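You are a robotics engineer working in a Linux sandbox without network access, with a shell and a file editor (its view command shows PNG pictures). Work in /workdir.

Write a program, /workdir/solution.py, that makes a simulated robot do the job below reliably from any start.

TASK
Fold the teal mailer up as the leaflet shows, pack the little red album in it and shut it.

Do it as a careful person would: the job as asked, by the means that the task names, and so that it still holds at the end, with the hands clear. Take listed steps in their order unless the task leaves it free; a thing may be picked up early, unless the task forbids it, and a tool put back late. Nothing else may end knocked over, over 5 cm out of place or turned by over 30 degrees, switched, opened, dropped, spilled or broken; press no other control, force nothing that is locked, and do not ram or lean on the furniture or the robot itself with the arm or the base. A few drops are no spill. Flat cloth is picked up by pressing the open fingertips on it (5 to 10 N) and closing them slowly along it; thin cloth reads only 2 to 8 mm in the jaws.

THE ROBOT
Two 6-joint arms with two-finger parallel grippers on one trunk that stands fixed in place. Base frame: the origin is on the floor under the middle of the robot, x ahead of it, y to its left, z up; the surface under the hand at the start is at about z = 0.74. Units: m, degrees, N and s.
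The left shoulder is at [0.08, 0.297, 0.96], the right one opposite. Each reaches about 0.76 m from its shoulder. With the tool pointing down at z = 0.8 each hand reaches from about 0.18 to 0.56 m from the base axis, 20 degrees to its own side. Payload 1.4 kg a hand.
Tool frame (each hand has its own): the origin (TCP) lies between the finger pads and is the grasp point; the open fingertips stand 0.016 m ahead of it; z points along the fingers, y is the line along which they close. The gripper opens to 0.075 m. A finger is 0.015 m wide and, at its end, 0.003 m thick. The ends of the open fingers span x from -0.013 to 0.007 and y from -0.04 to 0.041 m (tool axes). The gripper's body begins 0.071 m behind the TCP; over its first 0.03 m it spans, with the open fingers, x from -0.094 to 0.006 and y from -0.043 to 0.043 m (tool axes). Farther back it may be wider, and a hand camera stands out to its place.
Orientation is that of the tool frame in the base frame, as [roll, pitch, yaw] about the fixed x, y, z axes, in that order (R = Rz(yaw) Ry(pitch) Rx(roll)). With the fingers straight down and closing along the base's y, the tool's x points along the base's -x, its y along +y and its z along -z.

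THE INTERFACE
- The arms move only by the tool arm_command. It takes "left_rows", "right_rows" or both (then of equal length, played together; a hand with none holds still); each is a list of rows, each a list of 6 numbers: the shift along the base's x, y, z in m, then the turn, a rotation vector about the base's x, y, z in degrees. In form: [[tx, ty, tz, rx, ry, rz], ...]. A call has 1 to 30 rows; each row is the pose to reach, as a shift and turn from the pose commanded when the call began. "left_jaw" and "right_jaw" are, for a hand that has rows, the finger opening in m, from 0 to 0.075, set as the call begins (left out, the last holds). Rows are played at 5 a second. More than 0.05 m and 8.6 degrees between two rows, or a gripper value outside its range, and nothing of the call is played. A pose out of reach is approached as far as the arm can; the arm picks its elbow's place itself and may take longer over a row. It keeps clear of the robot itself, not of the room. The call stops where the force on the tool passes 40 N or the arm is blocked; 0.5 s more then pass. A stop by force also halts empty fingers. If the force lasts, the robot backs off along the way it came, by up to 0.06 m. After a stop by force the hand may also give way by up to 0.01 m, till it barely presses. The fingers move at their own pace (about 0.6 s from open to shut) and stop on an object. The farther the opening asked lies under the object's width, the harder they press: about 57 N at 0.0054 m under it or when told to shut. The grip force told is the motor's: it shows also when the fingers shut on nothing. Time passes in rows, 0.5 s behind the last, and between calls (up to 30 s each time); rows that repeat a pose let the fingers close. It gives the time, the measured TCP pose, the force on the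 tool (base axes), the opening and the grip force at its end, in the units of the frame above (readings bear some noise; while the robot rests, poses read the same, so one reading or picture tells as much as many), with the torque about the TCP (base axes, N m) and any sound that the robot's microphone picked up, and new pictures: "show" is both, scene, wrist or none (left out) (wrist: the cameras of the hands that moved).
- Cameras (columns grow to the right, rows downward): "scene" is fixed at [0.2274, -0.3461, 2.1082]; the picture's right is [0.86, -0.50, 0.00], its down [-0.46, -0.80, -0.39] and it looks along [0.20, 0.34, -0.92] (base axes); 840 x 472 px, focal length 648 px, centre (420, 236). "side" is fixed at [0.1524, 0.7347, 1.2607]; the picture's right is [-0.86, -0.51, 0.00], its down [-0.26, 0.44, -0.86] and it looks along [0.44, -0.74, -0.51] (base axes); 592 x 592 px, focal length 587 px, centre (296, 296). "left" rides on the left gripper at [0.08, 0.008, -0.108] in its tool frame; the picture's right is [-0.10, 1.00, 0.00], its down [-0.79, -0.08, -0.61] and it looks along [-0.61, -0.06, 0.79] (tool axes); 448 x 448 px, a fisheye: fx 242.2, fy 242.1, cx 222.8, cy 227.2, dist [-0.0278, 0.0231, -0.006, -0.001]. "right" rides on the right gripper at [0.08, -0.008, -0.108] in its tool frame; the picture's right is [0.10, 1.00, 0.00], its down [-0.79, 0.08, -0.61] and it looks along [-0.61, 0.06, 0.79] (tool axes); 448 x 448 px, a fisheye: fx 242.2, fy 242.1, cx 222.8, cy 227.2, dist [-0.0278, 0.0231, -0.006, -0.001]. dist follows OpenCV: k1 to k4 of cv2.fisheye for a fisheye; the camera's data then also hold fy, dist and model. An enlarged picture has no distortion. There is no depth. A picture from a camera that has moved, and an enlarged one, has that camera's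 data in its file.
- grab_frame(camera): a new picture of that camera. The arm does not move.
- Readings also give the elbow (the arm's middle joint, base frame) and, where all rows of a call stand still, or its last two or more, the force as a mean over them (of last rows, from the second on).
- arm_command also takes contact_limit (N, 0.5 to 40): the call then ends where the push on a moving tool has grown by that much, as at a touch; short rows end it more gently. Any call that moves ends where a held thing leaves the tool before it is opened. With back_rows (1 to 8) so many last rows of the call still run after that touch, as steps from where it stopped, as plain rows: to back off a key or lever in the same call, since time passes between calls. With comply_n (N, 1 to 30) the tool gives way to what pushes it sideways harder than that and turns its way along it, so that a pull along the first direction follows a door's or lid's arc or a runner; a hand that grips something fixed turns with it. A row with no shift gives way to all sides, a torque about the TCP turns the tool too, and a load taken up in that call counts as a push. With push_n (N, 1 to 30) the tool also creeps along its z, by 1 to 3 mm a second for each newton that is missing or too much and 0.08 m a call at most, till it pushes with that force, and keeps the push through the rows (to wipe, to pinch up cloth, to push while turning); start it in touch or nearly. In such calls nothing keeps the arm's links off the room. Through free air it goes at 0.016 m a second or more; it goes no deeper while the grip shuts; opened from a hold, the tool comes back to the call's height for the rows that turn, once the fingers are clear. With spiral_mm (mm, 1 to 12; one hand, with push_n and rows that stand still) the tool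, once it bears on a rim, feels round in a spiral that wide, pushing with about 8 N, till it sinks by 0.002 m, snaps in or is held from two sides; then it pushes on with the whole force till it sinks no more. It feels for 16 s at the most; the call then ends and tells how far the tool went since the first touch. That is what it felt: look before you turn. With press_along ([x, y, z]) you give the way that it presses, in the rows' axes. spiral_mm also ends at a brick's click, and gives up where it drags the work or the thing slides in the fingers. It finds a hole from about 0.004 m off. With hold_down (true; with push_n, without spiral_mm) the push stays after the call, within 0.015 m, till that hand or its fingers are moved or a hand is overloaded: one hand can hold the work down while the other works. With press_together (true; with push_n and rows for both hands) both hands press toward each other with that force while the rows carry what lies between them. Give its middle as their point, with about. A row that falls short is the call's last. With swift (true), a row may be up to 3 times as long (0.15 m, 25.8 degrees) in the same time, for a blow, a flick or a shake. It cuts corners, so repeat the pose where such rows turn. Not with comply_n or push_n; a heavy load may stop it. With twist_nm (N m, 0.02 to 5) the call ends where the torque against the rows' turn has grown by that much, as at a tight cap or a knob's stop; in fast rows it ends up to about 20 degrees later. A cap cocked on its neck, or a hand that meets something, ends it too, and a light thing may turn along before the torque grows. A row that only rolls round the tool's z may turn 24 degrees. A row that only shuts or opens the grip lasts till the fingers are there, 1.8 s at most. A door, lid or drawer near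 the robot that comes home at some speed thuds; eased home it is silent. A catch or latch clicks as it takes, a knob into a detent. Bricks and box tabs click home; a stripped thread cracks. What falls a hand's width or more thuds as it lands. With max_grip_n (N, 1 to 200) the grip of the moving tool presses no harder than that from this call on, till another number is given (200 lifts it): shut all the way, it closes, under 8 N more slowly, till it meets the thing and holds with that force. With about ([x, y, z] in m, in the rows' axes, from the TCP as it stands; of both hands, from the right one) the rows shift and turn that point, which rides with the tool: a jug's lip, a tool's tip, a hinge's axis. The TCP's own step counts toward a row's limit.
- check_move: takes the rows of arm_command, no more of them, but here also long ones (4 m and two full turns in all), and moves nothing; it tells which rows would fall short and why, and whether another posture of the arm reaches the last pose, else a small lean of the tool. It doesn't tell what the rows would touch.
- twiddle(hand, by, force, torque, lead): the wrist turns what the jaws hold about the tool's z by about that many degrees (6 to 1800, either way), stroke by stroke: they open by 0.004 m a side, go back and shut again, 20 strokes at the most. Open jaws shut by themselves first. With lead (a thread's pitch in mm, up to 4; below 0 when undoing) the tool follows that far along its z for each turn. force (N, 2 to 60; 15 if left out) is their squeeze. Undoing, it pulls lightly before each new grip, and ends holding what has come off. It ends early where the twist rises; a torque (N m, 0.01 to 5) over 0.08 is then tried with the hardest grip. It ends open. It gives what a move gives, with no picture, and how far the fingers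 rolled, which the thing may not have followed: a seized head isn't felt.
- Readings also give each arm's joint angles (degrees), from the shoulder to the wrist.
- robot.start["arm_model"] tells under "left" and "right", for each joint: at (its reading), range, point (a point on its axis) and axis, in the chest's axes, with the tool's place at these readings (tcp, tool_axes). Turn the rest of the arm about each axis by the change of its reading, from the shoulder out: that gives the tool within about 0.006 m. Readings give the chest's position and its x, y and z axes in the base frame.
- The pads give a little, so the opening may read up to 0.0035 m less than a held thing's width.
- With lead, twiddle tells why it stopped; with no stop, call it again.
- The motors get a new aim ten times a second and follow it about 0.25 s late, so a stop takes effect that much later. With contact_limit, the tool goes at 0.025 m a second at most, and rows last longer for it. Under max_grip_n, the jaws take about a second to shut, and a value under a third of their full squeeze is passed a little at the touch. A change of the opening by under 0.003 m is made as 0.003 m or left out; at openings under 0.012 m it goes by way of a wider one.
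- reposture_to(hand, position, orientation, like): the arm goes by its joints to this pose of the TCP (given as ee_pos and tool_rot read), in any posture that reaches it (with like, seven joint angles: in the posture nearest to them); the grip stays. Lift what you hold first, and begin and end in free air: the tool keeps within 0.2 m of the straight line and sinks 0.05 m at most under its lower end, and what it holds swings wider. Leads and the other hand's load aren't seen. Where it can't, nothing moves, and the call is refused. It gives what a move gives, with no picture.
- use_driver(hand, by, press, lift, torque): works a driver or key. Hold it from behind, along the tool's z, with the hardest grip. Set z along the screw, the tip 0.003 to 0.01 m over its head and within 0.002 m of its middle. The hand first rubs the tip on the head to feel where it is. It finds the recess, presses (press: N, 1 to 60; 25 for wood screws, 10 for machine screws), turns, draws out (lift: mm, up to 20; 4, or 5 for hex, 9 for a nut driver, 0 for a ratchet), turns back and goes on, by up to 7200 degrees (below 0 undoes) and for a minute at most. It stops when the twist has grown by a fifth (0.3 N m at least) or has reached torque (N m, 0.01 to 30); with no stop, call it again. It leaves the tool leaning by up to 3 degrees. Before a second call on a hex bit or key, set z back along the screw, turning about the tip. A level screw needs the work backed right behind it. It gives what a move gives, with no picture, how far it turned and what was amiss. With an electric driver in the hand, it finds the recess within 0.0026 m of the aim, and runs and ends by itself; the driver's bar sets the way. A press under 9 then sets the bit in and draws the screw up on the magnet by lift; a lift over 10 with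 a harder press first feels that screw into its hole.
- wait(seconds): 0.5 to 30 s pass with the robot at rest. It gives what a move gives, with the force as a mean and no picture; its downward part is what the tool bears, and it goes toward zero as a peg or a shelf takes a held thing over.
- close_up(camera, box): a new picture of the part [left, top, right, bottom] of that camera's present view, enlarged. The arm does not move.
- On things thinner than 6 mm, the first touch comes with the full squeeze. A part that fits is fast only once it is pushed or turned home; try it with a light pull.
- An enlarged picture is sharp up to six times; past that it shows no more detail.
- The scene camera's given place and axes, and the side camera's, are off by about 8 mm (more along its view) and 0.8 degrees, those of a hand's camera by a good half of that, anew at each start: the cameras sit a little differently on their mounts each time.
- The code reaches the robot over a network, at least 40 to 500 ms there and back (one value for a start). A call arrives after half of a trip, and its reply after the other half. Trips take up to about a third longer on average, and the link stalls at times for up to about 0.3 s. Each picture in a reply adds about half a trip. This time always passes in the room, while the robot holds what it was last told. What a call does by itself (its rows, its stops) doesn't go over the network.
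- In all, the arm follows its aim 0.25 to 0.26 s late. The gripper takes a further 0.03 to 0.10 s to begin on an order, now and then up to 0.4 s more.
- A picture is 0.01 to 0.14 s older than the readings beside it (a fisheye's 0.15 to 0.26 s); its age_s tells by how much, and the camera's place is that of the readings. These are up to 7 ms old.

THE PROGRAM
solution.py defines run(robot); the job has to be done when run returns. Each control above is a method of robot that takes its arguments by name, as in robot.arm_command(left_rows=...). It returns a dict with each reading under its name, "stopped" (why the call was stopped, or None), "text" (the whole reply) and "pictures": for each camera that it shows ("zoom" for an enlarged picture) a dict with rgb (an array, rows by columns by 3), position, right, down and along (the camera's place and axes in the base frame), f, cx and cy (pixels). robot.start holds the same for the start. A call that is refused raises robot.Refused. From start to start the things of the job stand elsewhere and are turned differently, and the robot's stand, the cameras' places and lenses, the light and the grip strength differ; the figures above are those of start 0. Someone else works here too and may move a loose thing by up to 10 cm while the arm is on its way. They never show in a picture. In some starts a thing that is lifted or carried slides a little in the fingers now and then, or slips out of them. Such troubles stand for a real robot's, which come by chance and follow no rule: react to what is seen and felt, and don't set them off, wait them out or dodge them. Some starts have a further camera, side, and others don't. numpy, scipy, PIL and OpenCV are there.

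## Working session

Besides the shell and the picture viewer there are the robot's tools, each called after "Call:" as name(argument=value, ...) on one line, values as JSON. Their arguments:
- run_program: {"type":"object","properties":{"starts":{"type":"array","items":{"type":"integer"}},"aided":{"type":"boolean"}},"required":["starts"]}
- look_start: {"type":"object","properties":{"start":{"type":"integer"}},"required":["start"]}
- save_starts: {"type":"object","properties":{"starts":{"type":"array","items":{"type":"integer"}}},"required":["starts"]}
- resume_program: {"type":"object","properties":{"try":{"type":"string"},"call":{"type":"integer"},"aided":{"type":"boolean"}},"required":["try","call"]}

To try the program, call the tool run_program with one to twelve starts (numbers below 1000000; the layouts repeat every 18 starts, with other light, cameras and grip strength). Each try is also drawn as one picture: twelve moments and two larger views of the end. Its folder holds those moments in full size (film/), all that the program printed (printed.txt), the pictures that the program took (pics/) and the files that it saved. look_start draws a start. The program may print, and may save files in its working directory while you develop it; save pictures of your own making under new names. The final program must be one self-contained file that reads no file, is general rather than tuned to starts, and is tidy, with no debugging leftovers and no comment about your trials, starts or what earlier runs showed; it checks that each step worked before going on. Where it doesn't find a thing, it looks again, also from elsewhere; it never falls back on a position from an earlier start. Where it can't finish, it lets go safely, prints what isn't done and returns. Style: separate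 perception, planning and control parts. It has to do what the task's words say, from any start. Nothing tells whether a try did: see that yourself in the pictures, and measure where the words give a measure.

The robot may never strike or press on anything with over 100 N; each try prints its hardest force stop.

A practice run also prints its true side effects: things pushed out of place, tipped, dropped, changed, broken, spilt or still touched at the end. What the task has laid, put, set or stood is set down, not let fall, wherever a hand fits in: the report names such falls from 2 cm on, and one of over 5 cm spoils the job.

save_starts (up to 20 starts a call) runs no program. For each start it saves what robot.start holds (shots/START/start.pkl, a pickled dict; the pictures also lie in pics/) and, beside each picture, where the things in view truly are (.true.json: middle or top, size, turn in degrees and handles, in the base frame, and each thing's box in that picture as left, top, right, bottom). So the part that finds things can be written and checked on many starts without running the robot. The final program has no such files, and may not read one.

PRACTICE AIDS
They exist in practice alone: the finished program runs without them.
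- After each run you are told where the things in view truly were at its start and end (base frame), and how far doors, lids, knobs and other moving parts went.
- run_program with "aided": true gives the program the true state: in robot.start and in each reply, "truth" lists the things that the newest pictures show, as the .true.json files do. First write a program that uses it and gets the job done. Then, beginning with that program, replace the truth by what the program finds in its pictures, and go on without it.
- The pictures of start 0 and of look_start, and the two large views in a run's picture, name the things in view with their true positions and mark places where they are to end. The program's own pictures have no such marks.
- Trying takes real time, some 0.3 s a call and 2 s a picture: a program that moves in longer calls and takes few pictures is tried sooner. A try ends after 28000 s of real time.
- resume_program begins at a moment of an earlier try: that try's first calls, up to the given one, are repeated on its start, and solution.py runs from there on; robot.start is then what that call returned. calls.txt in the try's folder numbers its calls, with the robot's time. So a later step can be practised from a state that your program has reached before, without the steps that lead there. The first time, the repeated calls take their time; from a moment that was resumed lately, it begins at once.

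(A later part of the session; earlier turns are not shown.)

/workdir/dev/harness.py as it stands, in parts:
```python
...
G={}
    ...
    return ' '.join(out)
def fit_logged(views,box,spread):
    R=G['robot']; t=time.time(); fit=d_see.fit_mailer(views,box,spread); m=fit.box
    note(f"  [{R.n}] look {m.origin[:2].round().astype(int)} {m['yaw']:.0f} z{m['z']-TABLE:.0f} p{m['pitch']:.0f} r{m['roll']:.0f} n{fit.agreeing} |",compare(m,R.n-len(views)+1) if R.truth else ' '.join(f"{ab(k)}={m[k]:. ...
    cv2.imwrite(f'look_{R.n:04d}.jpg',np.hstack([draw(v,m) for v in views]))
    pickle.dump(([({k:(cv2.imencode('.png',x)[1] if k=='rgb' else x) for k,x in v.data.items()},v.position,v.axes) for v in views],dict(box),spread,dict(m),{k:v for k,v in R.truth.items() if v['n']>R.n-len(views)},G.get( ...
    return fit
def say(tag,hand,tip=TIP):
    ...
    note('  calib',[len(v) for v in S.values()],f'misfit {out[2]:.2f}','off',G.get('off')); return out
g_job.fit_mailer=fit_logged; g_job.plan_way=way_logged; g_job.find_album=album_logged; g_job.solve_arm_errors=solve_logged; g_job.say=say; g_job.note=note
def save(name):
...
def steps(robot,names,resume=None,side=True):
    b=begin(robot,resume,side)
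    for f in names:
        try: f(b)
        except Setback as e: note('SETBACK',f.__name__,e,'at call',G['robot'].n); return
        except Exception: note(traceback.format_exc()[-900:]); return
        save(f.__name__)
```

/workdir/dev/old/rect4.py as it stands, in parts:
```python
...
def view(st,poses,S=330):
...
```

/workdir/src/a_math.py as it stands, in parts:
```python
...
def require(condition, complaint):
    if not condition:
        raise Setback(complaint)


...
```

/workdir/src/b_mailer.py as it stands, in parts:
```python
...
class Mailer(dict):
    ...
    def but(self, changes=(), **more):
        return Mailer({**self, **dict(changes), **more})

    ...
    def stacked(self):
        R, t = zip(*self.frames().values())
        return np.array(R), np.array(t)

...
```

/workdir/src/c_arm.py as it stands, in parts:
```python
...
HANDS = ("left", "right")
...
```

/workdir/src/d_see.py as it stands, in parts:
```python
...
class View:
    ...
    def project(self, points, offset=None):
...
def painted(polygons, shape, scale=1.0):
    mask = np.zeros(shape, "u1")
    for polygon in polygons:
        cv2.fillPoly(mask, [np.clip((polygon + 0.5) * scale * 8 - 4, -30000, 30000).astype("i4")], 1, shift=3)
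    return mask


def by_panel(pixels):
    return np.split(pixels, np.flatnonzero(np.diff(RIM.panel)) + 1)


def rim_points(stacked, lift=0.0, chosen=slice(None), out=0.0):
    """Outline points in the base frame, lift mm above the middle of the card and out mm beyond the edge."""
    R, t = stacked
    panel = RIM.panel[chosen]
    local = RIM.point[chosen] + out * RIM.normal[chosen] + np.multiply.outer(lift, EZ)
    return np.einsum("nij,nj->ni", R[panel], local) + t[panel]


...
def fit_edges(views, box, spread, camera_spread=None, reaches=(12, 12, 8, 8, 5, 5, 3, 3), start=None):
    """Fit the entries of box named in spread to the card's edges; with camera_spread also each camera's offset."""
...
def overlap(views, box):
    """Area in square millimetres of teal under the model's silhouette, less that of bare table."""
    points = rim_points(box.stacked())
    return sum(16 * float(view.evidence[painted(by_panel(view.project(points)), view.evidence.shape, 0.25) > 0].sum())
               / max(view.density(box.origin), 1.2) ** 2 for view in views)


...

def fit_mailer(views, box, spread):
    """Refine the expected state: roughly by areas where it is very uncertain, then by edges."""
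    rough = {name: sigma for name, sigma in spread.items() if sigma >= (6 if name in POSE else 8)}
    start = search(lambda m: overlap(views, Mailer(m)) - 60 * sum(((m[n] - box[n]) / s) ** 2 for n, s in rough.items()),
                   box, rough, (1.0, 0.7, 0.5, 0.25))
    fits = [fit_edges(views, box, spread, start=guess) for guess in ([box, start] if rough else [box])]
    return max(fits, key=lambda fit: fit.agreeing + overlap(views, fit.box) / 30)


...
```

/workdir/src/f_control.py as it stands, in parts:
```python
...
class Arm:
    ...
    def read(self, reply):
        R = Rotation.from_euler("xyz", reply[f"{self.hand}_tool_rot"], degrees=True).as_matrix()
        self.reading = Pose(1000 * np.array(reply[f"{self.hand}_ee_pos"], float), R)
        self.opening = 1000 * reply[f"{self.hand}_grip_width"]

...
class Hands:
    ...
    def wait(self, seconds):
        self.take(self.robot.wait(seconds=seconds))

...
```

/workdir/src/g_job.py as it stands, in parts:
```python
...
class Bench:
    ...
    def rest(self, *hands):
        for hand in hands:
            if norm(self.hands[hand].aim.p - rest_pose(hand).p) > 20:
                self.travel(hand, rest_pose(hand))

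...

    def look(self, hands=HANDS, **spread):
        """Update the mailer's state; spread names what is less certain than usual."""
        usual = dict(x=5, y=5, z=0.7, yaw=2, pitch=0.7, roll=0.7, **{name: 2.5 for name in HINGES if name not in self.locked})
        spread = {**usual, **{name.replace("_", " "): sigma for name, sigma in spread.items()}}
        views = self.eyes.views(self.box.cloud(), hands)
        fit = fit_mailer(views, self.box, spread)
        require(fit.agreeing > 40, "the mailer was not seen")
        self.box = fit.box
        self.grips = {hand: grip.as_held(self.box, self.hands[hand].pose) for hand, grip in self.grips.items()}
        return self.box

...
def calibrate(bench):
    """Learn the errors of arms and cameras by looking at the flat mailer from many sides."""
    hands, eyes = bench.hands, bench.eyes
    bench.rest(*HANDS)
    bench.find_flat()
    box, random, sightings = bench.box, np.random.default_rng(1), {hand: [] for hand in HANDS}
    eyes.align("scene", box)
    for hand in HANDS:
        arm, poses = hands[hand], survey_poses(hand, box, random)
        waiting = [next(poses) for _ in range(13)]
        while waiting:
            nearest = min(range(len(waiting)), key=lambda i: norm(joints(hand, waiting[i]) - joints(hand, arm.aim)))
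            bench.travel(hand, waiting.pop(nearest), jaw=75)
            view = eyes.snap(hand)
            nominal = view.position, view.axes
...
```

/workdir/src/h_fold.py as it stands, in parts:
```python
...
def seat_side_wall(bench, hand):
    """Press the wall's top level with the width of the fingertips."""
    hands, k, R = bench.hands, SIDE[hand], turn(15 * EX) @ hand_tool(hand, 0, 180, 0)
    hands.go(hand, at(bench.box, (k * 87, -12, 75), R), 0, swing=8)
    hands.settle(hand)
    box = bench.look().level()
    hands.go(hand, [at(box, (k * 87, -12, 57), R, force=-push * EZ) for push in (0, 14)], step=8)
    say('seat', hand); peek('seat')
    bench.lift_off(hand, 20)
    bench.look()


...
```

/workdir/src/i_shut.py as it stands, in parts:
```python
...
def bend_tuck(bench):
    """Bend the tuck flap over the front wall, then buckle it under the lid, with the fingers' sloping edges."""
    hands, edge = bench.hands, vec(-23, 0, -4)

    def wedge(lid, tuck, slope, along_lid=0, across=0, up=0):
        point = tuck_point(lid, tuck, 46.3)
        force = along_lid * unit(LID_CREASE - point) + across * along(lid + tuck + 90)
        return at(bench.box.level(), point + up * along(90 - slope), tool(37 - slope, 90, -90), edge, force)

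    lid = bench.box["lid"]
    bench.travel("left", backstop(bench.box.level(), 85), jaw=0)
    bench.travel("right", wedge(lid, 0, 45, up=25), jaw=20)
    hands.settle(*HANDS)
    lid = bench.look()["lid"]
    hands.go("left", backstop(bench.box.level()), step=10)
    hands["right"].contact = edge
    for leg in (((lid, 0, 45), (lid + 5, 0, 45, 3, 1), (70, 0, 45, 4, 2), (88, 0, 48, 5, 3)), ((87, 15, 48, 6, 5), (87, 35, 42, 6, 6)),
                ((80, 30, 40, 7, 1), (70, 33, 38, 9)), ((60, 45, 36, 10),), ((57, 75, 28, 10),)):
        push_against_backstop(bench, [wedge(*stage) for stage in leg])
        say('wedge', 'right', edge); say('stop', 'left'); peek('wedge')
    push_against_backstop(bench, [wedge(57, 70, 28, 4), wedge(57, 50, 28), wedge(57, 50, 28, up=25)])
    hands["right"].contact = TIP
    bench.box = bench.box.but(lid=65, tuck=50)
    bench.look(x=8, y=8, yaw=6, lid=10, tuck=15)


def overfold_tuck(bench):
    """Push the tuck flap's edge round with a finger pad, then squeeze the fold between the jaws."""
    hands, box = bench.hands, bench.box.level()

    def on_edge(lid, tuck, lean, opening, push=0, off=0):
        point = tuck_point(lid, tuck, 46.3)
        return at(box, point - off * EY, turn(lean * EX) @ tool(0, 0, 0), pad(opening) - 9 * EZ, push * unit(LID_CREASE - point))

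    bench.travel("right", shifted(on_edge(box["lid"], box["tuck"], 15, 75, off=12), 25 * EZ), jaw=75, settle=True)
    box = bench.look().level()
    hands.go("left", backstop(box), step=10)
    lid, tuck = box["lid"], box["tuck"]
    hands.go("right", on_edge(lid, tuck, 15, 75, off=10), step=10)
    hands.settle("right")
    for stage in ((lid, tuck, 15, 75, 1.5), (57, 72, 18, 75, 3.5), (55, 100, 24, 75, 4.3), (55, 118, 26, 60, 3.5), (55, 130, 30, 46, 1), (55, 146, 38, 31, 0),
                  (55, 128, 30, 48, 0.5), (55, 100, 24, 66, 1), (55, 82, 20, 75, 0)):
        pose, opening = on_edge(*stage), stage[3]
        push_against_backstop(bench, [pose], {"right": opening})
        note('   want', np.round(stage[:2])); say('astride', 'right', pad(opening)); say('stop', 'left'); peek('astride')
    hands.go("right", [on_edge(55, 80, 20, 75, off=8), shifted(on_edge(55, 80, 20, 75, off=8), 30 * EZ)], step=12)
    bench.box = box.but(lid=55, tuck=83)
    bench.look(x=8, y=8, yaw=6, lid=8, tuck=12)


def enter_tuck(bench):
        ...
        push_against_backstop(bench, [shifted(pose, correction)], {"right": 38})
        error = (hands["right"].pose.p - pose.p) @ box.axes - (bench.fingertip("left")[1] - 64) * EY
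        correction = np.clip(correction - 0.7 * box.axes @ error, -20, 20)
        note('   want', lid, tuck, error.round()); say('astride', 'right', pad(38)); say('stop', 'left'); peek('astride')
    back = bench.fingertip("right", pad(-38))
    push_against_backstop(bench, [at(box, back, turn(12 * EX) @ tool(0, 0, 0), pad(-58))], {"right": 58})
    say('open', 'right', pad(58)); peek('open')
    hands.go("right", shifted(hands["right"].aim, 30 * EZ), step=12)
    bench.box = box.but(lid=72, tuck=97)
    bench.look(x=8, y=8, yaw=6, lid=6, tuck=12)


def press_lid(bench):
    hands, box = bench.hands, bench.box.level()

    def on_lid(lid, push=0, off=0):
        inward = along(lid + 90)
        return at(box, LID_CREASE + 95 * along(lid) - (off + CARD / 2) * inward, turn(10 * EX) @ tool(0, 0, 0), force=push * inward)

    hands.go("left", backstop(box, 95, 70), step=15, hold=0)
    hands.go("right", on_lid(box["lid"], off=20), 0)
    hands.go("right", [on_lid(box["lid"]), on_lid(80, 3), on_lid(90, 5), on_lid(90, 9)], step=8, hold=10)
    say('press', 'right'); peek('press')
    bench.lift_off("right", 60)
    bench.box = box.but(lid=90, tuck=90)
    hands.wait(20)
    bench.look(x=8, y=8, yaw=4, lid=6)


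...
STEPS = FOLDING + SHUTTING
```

```bash
cd /workdir; python - <<'E'
import re
p='src/d_see.py'; s=open(p).read()
s=s.replace('''    fits = [fit_edges(views, box, spread, start=guess) for guess in ([box, start] if rough else [box])]
    return max(fits, key=lambda fit: fit.agreeing + overlap(views, fit.box) / 30)
''','''    return best_fit(views, [fit_edges(views, box, spread, start=guess) for guess in ([box, start] if rough else [box])])
''')
s=s.replace('''def fit_mailer(views, box, spread):''','''def best_fit(views, fits):
    return max(fits, key=lambda fit: fit.agreeing + overlap(views, fit.box) / 30)


def bare_share(views, box):
    """How much of the model's silhouette lies on bare table rather than on teal."""
    points = rim_points(box.stacked())
    under = np.concatenate([view.evidence[painted(by_panel(view.project(points)), view.evidence.shape, 0.25) > 0] for view in views])
    return (under < -0.5).sum() / max(1, (np.abs(under) > 0.5).sum())


def fit_mailer(views, box, spread):''')
open(p,'w').write(s)
p='src/g_job.py'; s=open(p).read()
s=s.replace('''    def look(self, hands=HANDS, **spread):
        """Update the mailer's state; spread names what is less certain than usual."""''','''    def look(self, hands=HANDS, unless=(), **spread):
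        """Update the mailer's state; spread names what is less certain than usual, unless lists other angles that it may have."""''')
s=s.replace('''        fit = fit_mailer(views, self.box, spread)
''','''        fit = best_fit(views, [fit_mailer(views, self.box.but(angles), spread) for angles in ({}, *unless)])
        seen(views, fit, spread)
''')
open(p,'w').write(s)
p='dev/harness.py'; s=open(p).read()
s=s.replace('''def fit_logged(views,box,spread):
    R=G['robot']; t=time.time(); fit=d_see.fit_mailer(views,box,spread); m=fit.box
''','''def seen(views,fit,spread):
    R=G['robot']; m=fit.box; box=G['bench'].box
''').replace("n{fit.agreeing} |","n{fit.agreeing} b{100*bare_share(views,m):.0f} |").replace("""open(f'look_{R.n:04d}.pkl','wb'))
    return fit""","""open(f'look_{R.n:04d}.pkl','wb'))""").replace("g_job.fit_mailer=fit_logged;","g_job.seen=seen;")
open(p,'w').write(s)
p='src/i_shut.py'; s=open(p).read()
s=s.replace('''    bench.box = bench.box.but(lid=65, tuck=50)
    bench.look(x=8, y=8, yaw=6, lid=10, tuck=15)
''','''    bench.box = bench.box.but(lid=62, tuck=48)
    bench.look(unless=[dict(lid=55, tuck=10)], x=8, y=8, yaw=6, lid=10, tuck=15)
    require(bench.box["tuck"] > 33, "the tuck flap's crease did not give")
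''')
s=s.replace('''    bench.box = box.but(lid=55, tuck=83)
    bench.look(x=8, y=8, yaw=6, lid=8, tuck=12)
''','''    bench.box = box.but(lid=52, tuck=77)
    bench.look(unless=[dict(lid=60, tuck=48)], x=8, y=8, yaw=6, lid=8, tuck=12)
    require(bench.box["tuck"] > 62, "the tuck flap did not stay folded")
''')
s=s.replace('''    bench.box = box.but(lid=72, tuck=97)
    bench.look(x=8, y=8, yaw=6, lid=6, tuck=12)
''','''    bench.box = box.but(lid=73, tuck=100)
    bench.look(unless=[dict(lid=68, tuck=70), dict(lid=55, tuck=77)], x=8, y=8, yaw=6, lid=6, tuck=10)
    require(bench.box["tuck"] > 87 and bench.box["lid"] > 66, "the tuck flap did not go in behind the front wall")
''')
s=s.replace("on_lid(90, 9)]","on_lid(90, 7)]")
s=s.replace('''    hands.wait(20)
    bench.look(x=8, y=8, yaw=4, lid=6)
''','''    bench.rest(*HANDS)
    bench.look(unless=[dict(lid=73, tuck=100), dict(lid=68, tuck=70), dict(lid=80, tuck=50)], x=8, y=8, yaw=4, lid=6, tuck=6)
    require(bench.box["lid"] > 85 and bench.box["tuck"] > 80, "the lid did not stay shut")
''')
open(p,'w').write(s)
E
cat > solution.py <<'E'
import sys; sys.path.insert(0,'/workdir/dev')
from harness import *
def run(robot): steps(robot,STEPS)
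E
python dev/dry.py 3 12; cat dev/dry.py | head -40
```

```text
  [497] stop l [ 0 64 48] e=[0 0 0] F=[ 0  0 -1] w=2.2
  [498] peek astride: 
   want 75 110 [ 0. -0.  0.]
  [499] astride r [  0 -52  59] e=[0 0 0] F=[ 0 -1 -1] w=38.0
  [499] stop l [ 0 64 48] e=[0 0 0] F=[ 0  0 -1] w=2.2
  [500] peek astride: 
  [501] open r [ -1 -75  62] e=[0 0 0] F=[ 0 -1 -1] w=58.0
  [502] peek open: 
=== enter_tuck done at call 507
  [510] press r [  0 -36  56] e=[0 0 0] F=[ 0 -1 -1] w=2.2
  [511] peek press: 
=== press_lid done at call 518
call 144: trunk 12  crease_back_wall:98
call 145: trunk 12  crease_back_wall:99
call 157: {'r:wrist': 2} fold_front_wall:108
call 172: {'l:lw': 0} fold_back_wall:124
call 180: {'r:wrist': 4, 'r:f': 3, 'r:rfe': 1} fold_back_wall:139
call 183: {'r:f': 0} fold_back_wall:142
call 215: {'r:f': 2} raise_side_wall:210
call 217: {'r:f': 2} raise_side_wall:212
call 234: {'l:lt': 2, 'l:li': 0} roll_inner_wall:235
call 236: {'l:lt': 3, 'l:li': 0} roll_inner_wall:238
call 238: {'l:lt': 4, 'l:li': 0} roll_inner_wall:244
call 239: {'l:lt': 0, 'l:li': 1} roll_inner_wall:245
call 241: hands 10  seat_side_wall:255
call 246: hands 3  seat_side_wall:258
call 248: hands 3  seat_side_wall:260
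call 253: hands 14 {'r:f': 1} hold_left_wall:276
call 258: hands 13  hold_left_wall:278
call 260: {'l:lt': 5} hold_left_wall:281
call 263: {'l:lt': 4} hold_left_wall:283
call 295: {'l:lfe': 1, 'l:lo': 3, 'l:lt': 2, 'l:li': 4} raise_side_wall:210
call 297: {'l:lt': 1, 'l:li': 5} raise_side_wall:212
call 312: {'r:ri': 2} roll_inner_wall:233
call 314: {'r:wrist': 8, 'r:rt': 3, 'r:ri': 0} roll_inner_wall:235
call 316: {'r:wrist': 8, 'r:ri': 1} roll_inner_wall:238
call 318: {'r:ri': 0, 'r:wrist': 7} roll_inner_wall:244
call 319: {'r:wrist': 8, 'r:rt': 3, 'r:ri': 2} roll_inner_wall:245
call 320: {'r:wrist': 12, 'r:ri': 1} roll_inner_wall:246
call 321: hands 13  seat_side_wall:255
call 326: hands 17  seat_side_wall:258
call 328: hands 13  seat_side_wall:260
call 363: {'r:wrist': 5} place_album:58
call 364: {'r:wrist': 2} place_album:59
call 365: {'r:wrist': 3, 'r:l': 4} place_album:62
call 366: {'r:wrist': 9} place_album:63
call 389: hands 14  fold_wings:89
call 391: hands 17  fold_wings:91
call 419: joint -1  lower_lid:112
call 435: {'r:l': 0, 'r:t': 2} push_against_backstop:138
call 437: {'r:l': 0, 'r:t': 1} push_against_backstop:138
call 439: {'r:t': 0} push_against_backstop:138
call 441: {'r:t': 1} push_against_backstop:138
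call 443: {'r:t': 1} push_against_backstop:138
call 465: {'r:t': 6} push_against_backstop:138
call 467: {'r:l': 4, 'r:t': 0} push_against_backstop:138
calls 518 54s
#!/usr/bin/env python3
"""dry.py START : runs solution.py against a fake robot that draws the bench's own belief"""
import sys,os,pickle,json,glob,shutil
shutil.rmtree('/tmp/dry',ignore_errors=True); os.makedirs('/tmp/dry'); os.chdir('/tmp/dry')
sys.path.insert(0,'/workdir'); sys.path.insert(0,'/workdir/dev')
import harness; from harness import *
st=sys.argv[1]
class Fake:
    class Refused(Exception): pass
    def __init__(s):
        s.start=pickle.load(open(f'/workdir/shots/{st}/start.pkl','rb')); s.r={k:v for k,v in s.start.items() if k!='pictures'}
        T={t['name']:t for f in glob.glob(f'/workdir/shots/{st}/pics/*.true.json') for t in json.load(open(f))['things']}; m=T['teal mailer']; a=T['little red album']
        s.box=flat_mailer(m['centre'][0]*1000,m['centre'][1]*1000,m['yaw']); s.album=Album(np.array(a['centre'])*1000,a['yaw']); s.mount={}
        for h in HANDS: A=Arm(h,s.start); v=View(s.start['pictures'][h]); s.mount[h]=(A.reading.R.T@(v.position-A.reading.p),A.reading.R.T@v.axes)
    def rep(s,**k):
        b=G['bench']; r=dict(s.r,stopped=None,text='',heard='click, click',**k)
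        for h in HANDS:
            a=b.hands[h]; p,R,_=linkage(h,np.clip(a.errors.read_joints(a.aim)+BACKLASH*a.travel,*LIMITS.T))[0]
            r[h+'_ee_pos']=list(p/1000); r[h+'_tool_rot']=list(Rotation.from_matrix(R).as_euler('xyz',degrees=True)); r[h+'_grip_width']=max(a.jaw,s.width(h))/1000
        return r
    def width(s,h):
        b=G['bench']; p=b.hands[h].aim.p
        if h=='right' and b.hands[h].jaw==0 and (getattr(s,'held',0) or b.album and norm(p-b.album.centre)<22 and abs(p[2]-b.album.centre[2])<17):
            s.held=1; s.album=Album(p-11*EZ,azimuth(b.hands[h].aim.R[:,1])); return 56
        if h=='right': s.held=0
        if b.box is None: return 0
        for k,(R,t) in b.box.frames().items():
            q=(p-t)@R
            if abs(q[2]-1.5)<6 and panel_at(q)==list(PANELS).index(k): return 9 if k.endswith(('outer','inner')) and b.box[k.split()[0]+' top']>60 else 2.2
        return 2.2
    def picture(s,cam,box=None):
        b=G['bench']; d=dict(b.eyes.fixed[cam].data if cam in b.eyes.fixed else s.start['pictures'][cam]); H,W=d['rgb'].shape[:2]
        if box: k=min(W/(box[2]-box[0]),H/(box[3]-box[1])); d.update(f=d['f']*k,cx=(d['cx']-box[0])*k,cy=(d['cy']-box[1])*k)
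        if cam in HANDS:
            a=b.hands[cam]; A=a.reading.R@s.mount[cam][1]; d.update(position=(a.reading.p+a.reading.R@s.mount[cam][0])/1000,right=A[:,0],down=A[:,1],along=A[:,2])
        v=View(d)
        if cam in HANDS: v.position,v.axes=a.errors.true_camera(v.position,v.axes,a.reading,a.travel)
        else: v.move(b.eyes.offsets[cam])
        im=np.zeros((H,W,3),'u1')+np.array([210,155,100],'u1'); stk=(b.box or s.box).stacked()
        im[painted(by_panel(v.project(rim_points(stk))),(H,W))>0]=(60,150,140)
```

```bash
cd /workdir; sed -i 's/turn(15 \* EX) @ hand_tool(hand, 0, 180, 0)/turn(15 * EX) @ hand_tool(hand, 14, 180, 0)/' src/h_fold.py; python dev/dry.py 3 1 | grep -E "hands|trunk|joint|calls|SETB"
```

```text
call 144: trunk 12  crease_back_wall:98
call 145: trunk 12  crease_back_wall:99
call 389: hands 14  fold_wings:89
call 391: hands 17  fold_wings:91
call 419: joint -1  lower_lid:112
calls 518 54s
```

Call:
run_program(starts=[1,2,4,7,10,11], aided=true)

```text
start 1: the program ran to its end; ended at 802 s after 498 calls; force stops 0; side effects: swap box back is still touched; picture: runs/097_start1/film.png
truly, at the start (base frame, m): teal mailer middle [0.286, 0.099, 0.741], turned -66.0 degrees; little red album middle [0.543, -0.035, 0.751], turned -164.0 degrees; teal mailer inside top [0.29, 0.101, 0.743], turned -66.0 degrees; teal mailer left back ear middle [0.317, 0.239, 0.741], turned to 0.0 degrees (shut 90.0, open 0.0); teal mailer left lid wing middle [0.402, 0.26, 0.741], turned to 0.0 degrees (shut 90.0, open 0.0); teal mailer back wall middle [0.365, 0.133, 0.741], turned to -0.0 degrees (shut 90.0, open 0.0); teal mailer left outer wall middle [0.238, 0.209, 0.741], turned to -0.0 degrees (shut 90.0, open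 0.0); teal mailer left wall top middle [0.226, 0.236, 0.741], turned to 0.0 degrees (shut 90.0, open 0.0); teal mailer lid middle [0.441, 0.167, 0.741], turned to -0.0 degrees (shut 90.0, open 0.0); teal mailer left inner wall middle [0.214, 0.263, 0.741], turned to 0.0 degrees (shut 90.0, open 0.0); teal mailer left front ear middle [0.163, 0.171, 0.741], turned to -0.0 degrees (shut 90.0, open 0.0); teal mailer tuck flap middle [0.515, 0.199, 0.741], turned to -0.0 degrees (shut 90.0, open 0.0); teal mailer front wall middle [0.208, 0.065, 0.741], turned to 0.0 degrees (shut 90.0, open 0.0); teal mailer right back ear middle [0.41, 0.027, 0.741], turned to 0.0 degrees (shut 90.0, open 0.0); teal mailer right lid wing middle [0.484, 0.075, 0.741], turned to 0.0 degrees (shut 90.0, open 0.0); teal mailer right outer wall middle [0.335, -0.011, 0.741], turned to -0.0 degrees (shut 90.0, open 0.0)
truly, at the end (base frame, m): teal mailer middle [0.43, 0.008, 0.741], turned -59.0 degrees; little red album middle [0.449, -0.012, 0.754], turned -150.0 degrees; teal mailer inside top [0.433, 0.01, 0.743], turned -59.0 degrees; teal mailer back wall middle [0.48, 0.038, 0.768], turned to 90.8 degrees (shut 90.0, open 0.0); teal mailer lid middle [0.432, 0.01, 0.809], turned to 75.0 degrees (shut 90.0, open 0.0); teal mailer tuck flap middle [0.365, -0.03, 0.829], turned to -2.3 degrees (shut 90.0, open 0.0); teal mailer left back ear middle [0.412, 0.102, 0.766], turned to 89.5 degrees (shut 90.0, open 0.0); teal mailer left lid wing middle [0.384, 0.078, 0.79], turned to 88.3 degrees (shut 90.0, open 0.0); teal mailer left wall top middle [0.384, 0.086, 0.795], turned to 79.6 degrees (shut 90.0, open 0.0); teal mailer left inner wall middle [0.386, 0.083, 0.77], turned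 to 99.5 degrees (shut 90.0, open 0.0); teal mailer left outer wall middle [0.382, 0.089, 0.768], turned to 89.6 degrees (shut 90.0, open 0.0); teal mailer right back ear middle [0.503, -0.053, 0.766], turned to 89.5 degrees (shut 90.0, open 0.0); teal mailer front wall middle [0.378, -0.022, 0.768], turned to 89.5 degrees (shut 90.0, open 0.0); teal mailer right lid wing middle [0.468, -0.065, 0.79], turned to 88.3 degrees (shut 90.0, open 0.0); teal mailer right wall top middle [0.475, -0.069, 0.795], turned to 80.3 degrees (shut 90.0, open 0.0); teal mailer right inner wall middle [0.473, -0.066, 0.77], turned to 98.8 degrees (shut 90.0, open 0.0)
truly, parts that move: teal mailer left back ear turns from 90 (shut) to 0 (open) degrees: 0 at the start, -10.6 to 154 on the way, 89.5 at the end; teal mailer left lid wing turns from 90 (shut) to 0 (open) degrees: 0 at the start, -2.8 to 96.8 on the way, 88.3 at the end; teal mailer back wall turns from 90 (shut) to 0 (open) degrees: -0 at the start, -0 to 141.1 on the way, 90.8 at the end; teal mailer left outer wall turns from 90 (shut) to 0 (open) degrees: -0 at the start, -0 to 90.5 on the way, 89.6 at the end; teal mailer left wall top turns from 90 (shut) to 0 (open) degrees: 0 at the start, 0 to 96.5 on the way, 79.6 at the end; teal mailer lid turns from 90 (shut) to 0 (open) degrees: -0 at the start, -0.4 to 85.9 on the way, 75 at the end; teal mailer left inner wall turns from 90 (shut) to 0 (open) degrees: 0 at the start, -1.3 to 110 on the way, 99.5 at the end; teal mailer left front ear turns from 90 (shut) to 0 (open) degrees: -0 at the start, -0.7 to 142.4 on the way, 89.5 at the end

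start 2: the program ran to its end; ended at 1101 s after 601 calls; force stops 0; side effects: none; picture: runs/097_start2/film.png
truly, at the start (base frame, m): teal mailer middle [0.348, 0.107, 0.741], turned -29.0 degrees; little red album middle [0.642, -0.091, 0.751], turned -81.0 degrees; teal mailer inside top [0.35, 0.111, 0.743], turned -29.0 degrees; teal mailer back wall middle [0.389, 0.182, 0.741], turned to -0.0 degrees (shut 90.0, open 0.0); teal mailer left back ear middle [0.286, 0.236, 0.741], turned to 0.0 degrees (shut 90.0, open 0.0); teal mailer left outer wall middle [0.243, 0.164, 0.741], turned to -0.0 degrees (shut 90.0, open 0.0); teal mailer left lid wing middle [0.341, 0.306, 0.741], turned to 0.0 degrees (shut 90.0, open 0.0); teal mailer lid middle [0.429, 0.256, 0.741], turned to -0.0 degrees (shut 90.0, open 0.0); teal mailer left wall top middle [0.216, 0.179, 0.741], turned to 0.0 degrees (shut 90.0, open 0.0); teal mailer left inner wall middle [0.191, 0.193, 0.741], turned to 0.0 degrees (shut 90.0, open 0.0); teal mailer right back ear middle [0.49, 0.126, 0.741], turned to 0.0 degrees (shut 90.0, open 0.0); teal mailer left front ear middle [0.206, 0.088, 0.741], turned to -0.0 degrees (shut 90.0, open 0.0); teal mailer front wall middle [0.307, 0.032, 0.741], turned to 0.0 degrees (shut 90.0, open 0.0); teal mailer tuck flap middle [0.467, 0.327, 0.741], turned to -0.0 degrees (shut 90.0, open 0.0); teal mailer right lid wing middle [0.519, 0.209, 0.741], turned to 0.0 degrees (shut 90.0, open 0.0); teal mailer right outer wall middle [0.453, 0.05, 0.741], turned to -0.0 degrees (shut 90.0, open 0.0)
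truly, at the end (base frame, m): teal mailer middle [0.388, -0.008, 0.741], turned -56.0 degrees; little red album middle [0.405, -0.018, 0.754], turned 34.0 degrees; teal mailer inside top [0.391, -0.006, 0.743], turned -56.0 degrees; teal mailer back wall middle [0.437, 0.025, 0.768], turned to 89.1 degrees (shut 90.0, open 0.0); teal mailer tuck flap middle [0.378, -0.015, 0.9], turned to 61.3 degrees (shut 90.0, open 0.0); teal mailer lid middle [0.417, 0.012, 0.847], turned to 25.7 degrees (shut 90.0, open 0.0); teal mailer left back ear middle [0.364, 0.085, 0.767], turned to 89.5 degrees (shut 90.0, open 0.0); teal mailer left wall top middle [0.337, 0.066, 0.795], turned to 87.1 degrees (shut 90.0, open 0.0); teal mailer left lid wing middle [0.352, 0.08, 0.842], turned to 54.0 degrees (shut 90.0, open 0.0); teal mailer left inner wall middle [0.339, 0.063, 0.769], turned to 92.1 degrees (shut 90.0, open 0.0); teal mailer left outer wall middle [0.335, 0.069, 0.768], turned to 89.5 degrees (shut 90.0, open 0.0); teal mailer right back ear middle [0.466, -0.064, 0.767], turned to 89.5 degrees (shut 90.0, open 0.0); teal mailer right inner wall middle [0.437, -0.08, 0.769], turned to 91.7 degrees (shut 90.0, open 0.0); teal mailer right wall top middle [0.439, -0.083, 0.795], turned to 87.5 degrees (shut 90.0, open 0.0); teal mailer right lid wing middle [0.458, -0.074, 0.842], turned to 53.4 degrees (shut 90.0, open 0.0); teal mailer left front ear middle [0.31, 0.047, 0.767], turned to 89.5 degrees (shut 90.0, open 0.0)
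truly, parts that move: teal mailer back wall turns from 90 (shut) to 0 (open) degrees: -0 at the start, -0 to 92.3 on the way, 89.1 at the end; teal mailer left back ear turns from 90 (shut) to 0 (open) degrees: 0 at the start, -10.7 to 156.4 on the way, 89.5 at the end; teal mailer left outer wall turns from 90 (shut) to 0 (open) degrees: -0 at the start, -0.1 to 90.5 on the way, 89.5 at the end; teal mailer left lid wing turns from 90 (shut) to 0 (open) degrees: 0 at the start, -2.8 to 96.3 on the way, 54 at the end; teal mailer lid turns from 90 (shut) to 0 (open) degrees: -0 at the start, -2.3 to 87.5 on the way, 25.7 at the end; teal mailer left wall top turns from 90 (shut) to 0 (open) degrees: 0 at the start, 0 to 93.4 on the way, 87.1 at the end; teal mailer left inner wall turns from 90 (shut) to 0 (open) degrees: 0 at the start, -1.9 to 108.3 on the way, 92.1 at the end; teal mailer right back ear turns from 90 (shut) to 0 (open) degrees: 0 at the start, -1 to 141.1 on the way, 89.5 at the end

start 4: the program ran to its end; ended at 271 s after 152 calls; force stops 1, the hardest at 40 N; side effects: swap box is still touched; swap box front is still touched; picture: runs/097_start4/film.png
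truly, at the start (base frame, m): teal mailer middle [0.316, 0.151, 0.741], turned -67.0 degrees; little red album middle [0.632, -0.11, 0.751], turned 34.0 degrees; teal mailer inside top [0.319, 0.152, 0.743], turned -67.0 degrees; teal mailer left outer wall middle [0.27, 0.261, 0.741], turned to -0.0 degrees (shut 90.0, open 0.0); teal mailer left back ear middle [0.349, 0.29, 0.741], turned to 0.0 degrees (shut 90.0, open 0.0); teal mailer left wall top middle [0.258, 0.289, 0.741], turned to 0.0 degrees (shut 90.0, open 0.0); teal mailer back wall middle [0.395, 0.183, 0.741], turned to -0.0 degrees (shut 90.0, open 0.0); teal mailer left inner wall middle [0.247, 0.316, 0.741], turned to 0.0 degrees (shut 90.0, open 0.0); teal mailer left front ear middle [0.193, 0.225, 0.741], turned to -0.0 degrees (shut 90.0, open 0.0); teal mailer front wall middle [0.237, 0.118, 0.741], turned to 0.0 degrees (shut 90.0, open 0.0); teal mailer left lid wing middle [0.435, 0.31, 0.741], turned to 0.0 degrees (shut 90.0, open 0.0); teal mailer lid middle [0.472, 0.216, 0.741], turned to -0.0 degrees (shut 90.0, open 0.0); teal mailer right back ear middle [0.438, 0.076, 0.741], turned to 0.0 degrees (shut 90.0, open 0.0); teal mailer right outer wall middle [0.362, 0.04, 0.741], turned to -0.0 degrees (shut 90.0, open 0.0); teal mailer right lid wing middle [0.512, 0.123, 0.741], turned to 0.0 degrees (shut 90.0, open 0.0); teal mailer right front ear middle [0.282, 0.011, 0.741], turned to -0.0 degrees (shut 90.0, open 0.0)
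truly, at the end (base frame, m): teal mailer middle [0.378, 0.057, 0.742], turned -84.0 degrees; little red album middle [0.607, -0.182, 0.751], turned 23.0 degrees; teal mailer inside top [0.382, 0.057, 0.744], turned -84.0 degrees; teal mailer front wall middle [0.302, 0.049, 0.763], turned to 48.7 degrees (shut 90.0, open 0.0); teal mailer right front ear middle [0.314, -0.066, 0.762], turned to 0.0 degrees (shut 90.0, open 0.0); teal mailer left lid wing middle [0.516, 0.172, 0.808], turned to 1.4 degrees (shut 90.0, open 0.0); teal mailer left back ear middle [0.445, 0.18, 0.757], turned to 1.1 degrees (shut 90.0, open 0.0); teal mailer right outer wall middle [0.39, -0.063, 0.742], turned to 0.6 degrees (shut 90.0, open 0.0); teal mailer lid middle [0.525, 0.072, 0.807], turned to 0.1 degrees (shut 90.0, open 0.0); teal mailer back wall middle [0.458, 0.065, 0.757], turned to 37.1 degrees (shut 90.0, open 0.0); teal mailer right wall top middle [0.393, -0.092, 0.743], turned to 0.4 degrees (shut 90.0, open 0.0); teal mailer left outer wall middle [0.366, 0.176, 0.743], turned to 0.8 degrees (shut 90.0, open 0.0); teal mailer left wall top middle [0.363, 0.206, 0.744], turned to 20.8 degrees (shut 90.0, open 0.0); teal mailer tuck flap middle [0.589, 0.078, 0.855], turned to 1.3 degrees (shut 90.0, open 0.0); teal mailer right inner wall middle [0.396, -0.121, 0.743], turned to -0.0 degrees (shut 90.0, open 0.0); teal mailer left inner wall middle [0.36, 0.233, 0.755], turned to 1.3 degrees (shut 90.0, open 0.0)
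truly, parts that move: teal mailer left outer wall turns from 90 (shut) to 0 (open) degrees: -0 at the start, -0 to 10.8 on the way, 0.8 at the end; teal mailer left back ear turns from 90 (shut) to 0 (open) degrees: 0 at the start, -0.1 to 1.1 on the way, 1.1 at the end; teal mailer left wall top turns from 90 (shut) to 0 (open) degrees: 0 at the start, 0 to 45 on the way, 20.8 at the end; teal mailer back wall turns from 90 (shut) to 0 (open) degrees: -0 at the start, -0 to 78.2 on the way, 37.1 at the end; teal mailer left inner wall turns from 90 (shut) to 0 (open) degrees: 0 at the start, -1 to 14.7 on the way, 1.3 at the end; teal mailer left front ear turns from 90 (shut) to 0 (open) degrees: -0 at the start, -0 to 0.1 on the way, 0.1 at the end; teal mailer front wall turns from 90 (shut) to 0 (open) degrees: 0 at the start, 0 to 51.5 on the way, 48.7 at the end; teal mailer left lid wing turns from 90 (shut) to 0 (open) degrees: 0 at the start, 0 to 1.4 on the way, 1.4 at the end

start 7: the program ran to its end; ended at 699 s after 428 calls; force stops 0; side effects: swap box right dust is still touched; picture: runs/097_start7/film.png
truly, at the start (base frame, m): teal mailer middle [0.348, 0.14, 0.741], turned -110.0 degrees; little red album middle [0.427, -0.145, 0.751], turned -20.0 degrees; teal mailer inside top [0.352, 0.139, 0.743], turned -110.0 degrees; teal mailer left front ear middle [0.309, 0.278, 0.741], turned to -0.0 degrees (shut 90.0, open 0.0); teal mailer left outer wall middle [0.39, 0.253, 0.741], turned to -0.0 degrees (shut 90.0, open 0.0); teal mailer front wall middle [0.268, 0.17, 0.741], turned to 0.0 degrees (shut 90.0, open 0.0); teal mailer left wall top middle [0.4, 0.281, 0.741], turned to 0.0 degrees (shut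 90.0, open 0.0); teal mailer left inner wall middle [0.41, 0.309, 0.741], turned to 0.0 degrees (shut 90.0, open 0.0); teal mailer left back ear middle [0.467, 0.22, 0.741], turned to 0.0 degrees (shut 90.0, open 0.0); teal mailer back wall middle [0.429, 0.111, 0.741], turned to -0.0 degrees (shut 90.0, open 0.0); teal mailer right front ear middle [0.23, 0.06, 0.741], turned to -0.0 degrees (shut 90.0, open 0.0); teal mailer right outer wall middle [0.307, 0.028, 0.741], turned to -0.0 degrees (shut 90.0, open 0.0); teal mailer left lid wing middle [0.544, 0.177, 0.741], turned to 0.0 degrees (shut 90.0, open 0.0); teal mailer right wall top middle [0.297, 0.0, 0.741], turned to 0.0 degrees (shut 90.0, open 0.0); teal mailer right back ear middle [0.388, 0.003, 0.741], turned to 0.0 degrees (shut 90.0, open 0.0); teal mailer lid middle [0.508, 0.082, 0.741], turned to -0.0 degrees (shut 90.0, open 0.0)
truly, at the end (base frame, m): teal mailer middle [0.38, 0.103, 0.742], turned -95.0 degrees; little red album middle [0.385, 0.077, 0.754], turned -7.0 degrees; teal mailer inside top [0.384, 0.103, 0.743], turned -95.0 degrees; teal mailer right lid wing middle [0.43, -0.003, 0.854], turned to -2.8 degrees (shut 90.0, open 0.0); teal mailer left lid wing middle [0.448, 0.198, 0.854], turned to -0.6 degrees (shut 90.0, open 0.0); teal mailer left wall top middle [0.388, 0.193, 0.795], turned to 79.6 degrees (shut 90.0, open 0.0); teal mailer right wall top middle [0.371, 0.013, 0.795], turned to 80.0 degrees (shut 90.0, open 0.0); teal mailer lid middle [0.438, 0.098, 0.852], turned to 1.3 degrees (shut 90.0, open 0.0); teal mailer left back ear middle [0.421, 0.19, 0.767], turned to 89.5 degrees (shut 90.0, open 0.0); teal mailer left outer wall middle [0.389, 0.196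, 0.768], turned to 89.6 degrees (shut 90.0, open 0.0); teal mailer left inner wall middle [0.388, 0.189, 0.77], turned to 99.5 degrees (shut 90.0, open 0.0); teal mailer right back ear middle [0.405, 0.01, 0.767], turned to 89.5 degrees (shut 90.0, open 0.0); teal mailer tuck flap middle [0.437, 0.098, 0.933], turned to -1.0 degrees (shut 90.0, open 0.0); teal mailer right inner wall middle [0.372, 0.017, 0.77], turned to 99.1 degrees (shut 90.0, open 0.0); teal mailer right outer wall middle [0.371, 0.01, 0.768], turned to 89.5 degrees (shut 90.0, open 0.0); teal mailer left front ear middle [0.355, 0.196, 0.767], turned to 89.5 degrees (shut 90.0, open 0.0)
truly, parts that move: teal mailer left front ear turns from 90 (shut) to 0 (open) degrees: -0 at the start, -12.1 to 142.3 on the way, 89.5 at the end; teal mailer left outer wall turns from 90 (shut) to 0 (open) degrees: -0 at the start, -0 to 90.5 on the way, 89.6 at the end; teal mailer front wall turns from 90 (shut) to 0 (open) degrees: 0 at the start, 0 to 140.4 on the way, 89.2 at the end; teal mailer left wall top turns from 90 (shut) to 0 (open) degrees: 0 at the start, 0 to 98.8 on the way, 79.6 at the end; teal mailer left inner wall turns from 90 (shut) to 0 (open) degrees: 0 at the start, -1.2 to 111.8 on the way, 99.5 at the end; teal mailer left back ear turns from 90 (shut) to 0 (open) degrees: 0 at the start, -11.1 to 153.7 on the way, 89.5 at the end; teal mailer back wall turns from 90 (shut) to 0 (open) degrees: -0 at the start, -0 to 141.3 on the way, 89.2 at the end; teal mailer right front ear turns from 90 (shut) to 0 (open) degrees: -0 at the start, -12.1 to 132.6 on the way, 89.5 at the end

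start 10: the program ran to its end; ended at 888 s after 496 calls; force stops 0; side effects: swap box back is still touched; swap box flap is still touched; picture: runs/097_start10/film.png
truly, at the start (base frame, m): teal mailer middle [0.318, 0.116, 0.741], turned -26.0 degrees; little red album middle [0.571, -0.074, 0.751], turned 17.0 degrees; teal mailer inside top [0.32, 0.12, 0.743], turned -26.0 degrees; teal mailer back wall middle [0.356, 0.193, 0.741], turned to -0.0 degrees (shut 90.0, open 0.0); teal mailer left back ear middle [0.252, 0.243, 0.741], turned to 0.0 degrees (shut 90.0, open 0.0); teal mailer left outer wall middle [0.211, 0.17, 0.741], turned to -0.0 degrees (shut 90.0, open 0.0); teal mailer left wall top middle [0.184, 0.183, 0.741], turned to 0.0 degrees (shut 90.0, open 0.0); teal mailer front wall middle [0.28, 0.04, 0.741], turned to 0.0 degrees (shut 90.0, open 0.0); teal mailer left inner wall middle [0.158, 0.196, 0.741], turned to 0.0 degrees (shut 90.0, open 0.0); teal mailer lid middle [0.394, 0.268, 0.741], turned to -0.0 degrees (shut 90.0, open 0.0); teal mailer left front ear middle [0.177, 0.092, 0.741], turned to -0.0 degrees (shut 90.0, open 0.0); teal mailer left lid wing middle [0.304, 0.314, 0.741], turned to 0.0 degrees (shut 90.0, open 0.0); teal mailer right back ear middle [0.459, 0.14, 0.741], turned to 0.0 degrees (shut 90.0, open 0.0); teal mailer right outer wall middle [0.426, 0.063, 0.741], turned to -0.0 degrees (shut 90.0, open 0.0); teal mailer right lid wing middle [0.485, 0.224, 0.741], turned to 0.0 degrees (shut 90.0, open 0.0); teal mailer right wall top middle [0.452, 0.05, 0.741], turned to 0.0 degrees (shut 90.0, open 0.0)
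truly, at the end (base frame, m): teal mailer middle [0.412, -0.003, 0.741], turned -59.0 degrees; little red album middle [0.432, -0.024, 0.754], turned 29.0 degrees; teal mailer inside top [0.416, -0.001, 0.743], turned -59.0 degrees; teal mailer back wall middle [0.462, 0.027, 0.768], turned to 91.3 degrees (shut 90.0, open 0.0); teal mailer tuck flap middle [0.344, -0.044, 0.797], turned to 1.2 degrees (shut 90.0, open 0.0); teal mailer lid middle [0.413, -0.003, 0.796], turned to 87.6 degrees (shut 90.0, open 0.0); teal mailer front wall middle [0.361, -0.033, 0.768], turned to 89.5 degrees (shut 90.0, open 0.0); teal mailer left back ear middle [0.394, 0.091, 0.766], turned to 89.5 degrees (shut 90.0, open 0.0); teal mailer left lid wing middle [0.368, 0.067, 0.776], turned to 88.7 degrees (shut 90.0, open 0.0); teal mailer left wall top middle [0.366, 0.075, 0.795], turned to 79.4 degrees (shut 90.0, open 0.0); teal mailer left inner wall middle [0.368, 0.071, 0.77], turned to 99.7 degrees (shut 90.0, open 0.0); teal mailer left outer wall middle [0.364, 0.077, 0.768], turned to 89.6 degrees (shut 90.0, open 0.0); teal mailer right back ear middle [0.486, -0.063, 0.766], turned to 89.5 degrees (shut 90.0, open 0.0); teal mailer right lid wing middle [0.453, -0.074, 0.776], turned to 88.7 degrees (shut 90.0, open 0.0); teal mailer right inner wall middle [0.457, -0.077, 0.77], turned to 98.7 degrees (shut 90.0, open 0.0); teal mailer right wall top middle [0.459, -0.08, 0.795], turned to 80.5 degrees (shut 90.0, open 0.0)
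truly, parts that move: teal mailer back wall turns from 90 (shut) to 0 (open) degrees: -0 at the start, -0 to 139.6 on the way, 91.3 at the end; teal mailer left back ear turns from 90 (shut) to 0 (open) degrees: 0 at the start, -7.5 to 150.1 on the way, 89.5 at the end; teal mailer left outer wall turns from 90 (shut) to 0 (open) degrees: -0 at the start, -0.1 to 90.5 on the way, 89.6 at the end; teal mailer left wall top turns from 90 (shut) to 0 (open) degrees: 0 at the start, 0 to 92.5 on the way, 79.4 at the end; teal mailer front wall turns from 90 (shut) to 0 (open) degrees: 0 at the start, 0 to 138.7 on the way, 89.5 at the end; teal mailer left inner wall turns from 90 (shut) to 0 (open) degrees: 0 at the start, -0.6 to 110.8 on the way, 99.7 at the end; teal mailer lid turns from 90 (shut) to 0 (open) degrees: -0 at the start, -0.9 to 87.6 on the way, 87.6 at the end; teal mailer left front ear turns from 90 (shut) to 0 (open) degrees: -0 at the start, -8.6 to 139.1 on the way, 89.5 at the end

start 11: the program ran to its end; ended at 772 s after 399 calls; force stops 0; side effects: none; picture: runs/097_start11/film.png
truly, at the start (base frame, m): teal mailer middle [0.435, 0.196, 0.741], turned -66.0 degrees; little red album middle [0.438, -0.213, 0.751], turned -110.0 degrees; teal mailer inside top [0.439, 0.197, 0.743], turned -66.0 degrees; teal mailer left outer wall middle [0.386, 0.305, 0.741], turned to -0.0 degrees (shut 90.0, open 0.0); teal mailer left wall top middle [0.374, 0.332, 0.741], turned to 0.0 degrees (shut 90.0, open 0.0); teal mailer left front ear middle [0.311, 0.266, 0.741], turned to -0.0 degrees (shut 90.0, open 0.0); teal mailer left inner wall middle [0.361, 0.359, 0.741], turned to 0.0 degrees (shut 90.0,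 open 0.0); teal mailer left back ear middle [0.464, 0.336, 0.741], turned to 0.0 degrees (shut 90.0, open 0.0); teal mailer front wall middle [0.358, 0.161, 0.741], turned to 0.0 degrees (shut 90.0, open 0.0); teal mailer back wall middle [0.513, 0.231, 0.741], turned to -0.0 degrees (shut 90.0, open 0.0); teal mailer right front ear middle [0.407, 0.055, 0.741], turned to -0.0 degrees (shut 90.0, open 0.0); teal mailer left lid wing middle [0.549, 0.359, 0.741], turned to 0.0 degrees (shut 90.0, open 0.0); teal mailer lid middle [0.59, 0.266, 0.741], turned to -0.0 degrees (shut 90.0, open 0.0); teal mailer right outer wall middle [0.485, 0.086, 0.741], turned to -0.0 degrees (shut 90.0, open 0.0); teal mailer right wall top middle [0.497, 0.059, 0.741], turned to 0.0 degrees (shut 90.0, open 0.0); teal mailer right inner wall middle [0.509, 0.033, 0.741], turned to 0.0 degrees (shut 90.0, open 0.0)
truly, at the end (base frame, m): teal mailer middle [0.384, 0.1, 0.741], turned -89.0 degrees; little red album middle [0.44, -0.118, 0.751], turned 2.0 degrees; teal mailer inside top [0.388, 0.1, 0.743], turned -89.0 degrees; teal mailer left wall top middle [0.383, 0.19, 0.795], turned to 79.3 degrees (shut 90.0, open 0.0); teal mailer left front ear middle [0.35, 0.19, 0.767], turned to 89.5 degrees (shut 90.0, open 0.0); teal mailer left inner wall middle [0.383, 0.187, 0.77], turned to 99.8 degrees (shut 90.0, open 0.0); teal mailer left outer wall middle [0.383, 0.194, 0.768], turned to 89.6 degrees (shut 90.0, open 0.0); teal mailer right lid wing middle [0.445, 0.0, 0.853], turned to 0.9 degrees (shut 90.0, open 0.0); teal mailer right wall top middle [0.386, 0.01, 0.795], turned to 80.2 degrees (shut 90.0, open 0.0); teal mailer front wall middle [0.325, 0.099,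 0.768], turned to 89.0 degrees (shut 90.0, open 0.0); teal mailer left back ear middle [0.417, 0.191, 0.767], turned to 89.5 degrees (shut 90.0, open 0.0); teal mailer left lid wing middle [0.443, 0.202, 0.853], turned to 1.1 degrees (shut 90.0, open 0.0); teal mailer right outer wall middle [0.386, 0.007, 0.768], turned to 89.5 degrees (shut 90.0, open 0.0); teal mailer right back ear middle [0.419, 0.01, 0.767], turned to 89.5 degrees (shut 90.0, open 0.0); teal mailer right inner wall middle [0.385, 0.014, 0.77], turned to 99.0 degrees (shut 90.0, open 0.0); teal mailer right front ear middle [0.352, 0.01, 0.767], turned to 89.5 degrees (shut 90.0, open 0.0)
truly, parts that move: teal mailer left outer wall turns from 90 (shut) to 0 (open) degrees: -0 at the start, -0.1 to 90.6 on the way, 89.6 at the end; teal mailer left wall top turns from 90 (shut) to 0 (open) degrees: 0 at the start, 0 to 98.6 on the way, 79.3 at the end; teal mailer left front ear turns from 90 (shut) to 0 (open) degrees: -0 at the start, -0.7 to 150.1 on the way, 89.5 at the end; teal mailer left inner wall turns from 90 (shut) to 0 (open) degrees: 0 at the start, -0.6 to 111.1 on the way, 99.8 at the end; teal mailer left back ear turns from 90 (shut) to 0 (open) degrees: 0 at the start, -10.7 to 153.8 on the way, 89.5 at the end; teal mailer front wall turns from 90 (shut) to 0 (open) degrees: 0 at the start, 0 to 133.3 on the way, 89 at the end; teal mailer back wall turns from 90 (shut) to 0 (open) degrees: -0 at the start, -0 to 141.1 on the way, 88.9 at the end; teal mailer right front ear turns from 90 (shut) to 0 (open) degrees: -0 at the start, -0.8 to 138.1 on the way, 89.5 at the end
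```

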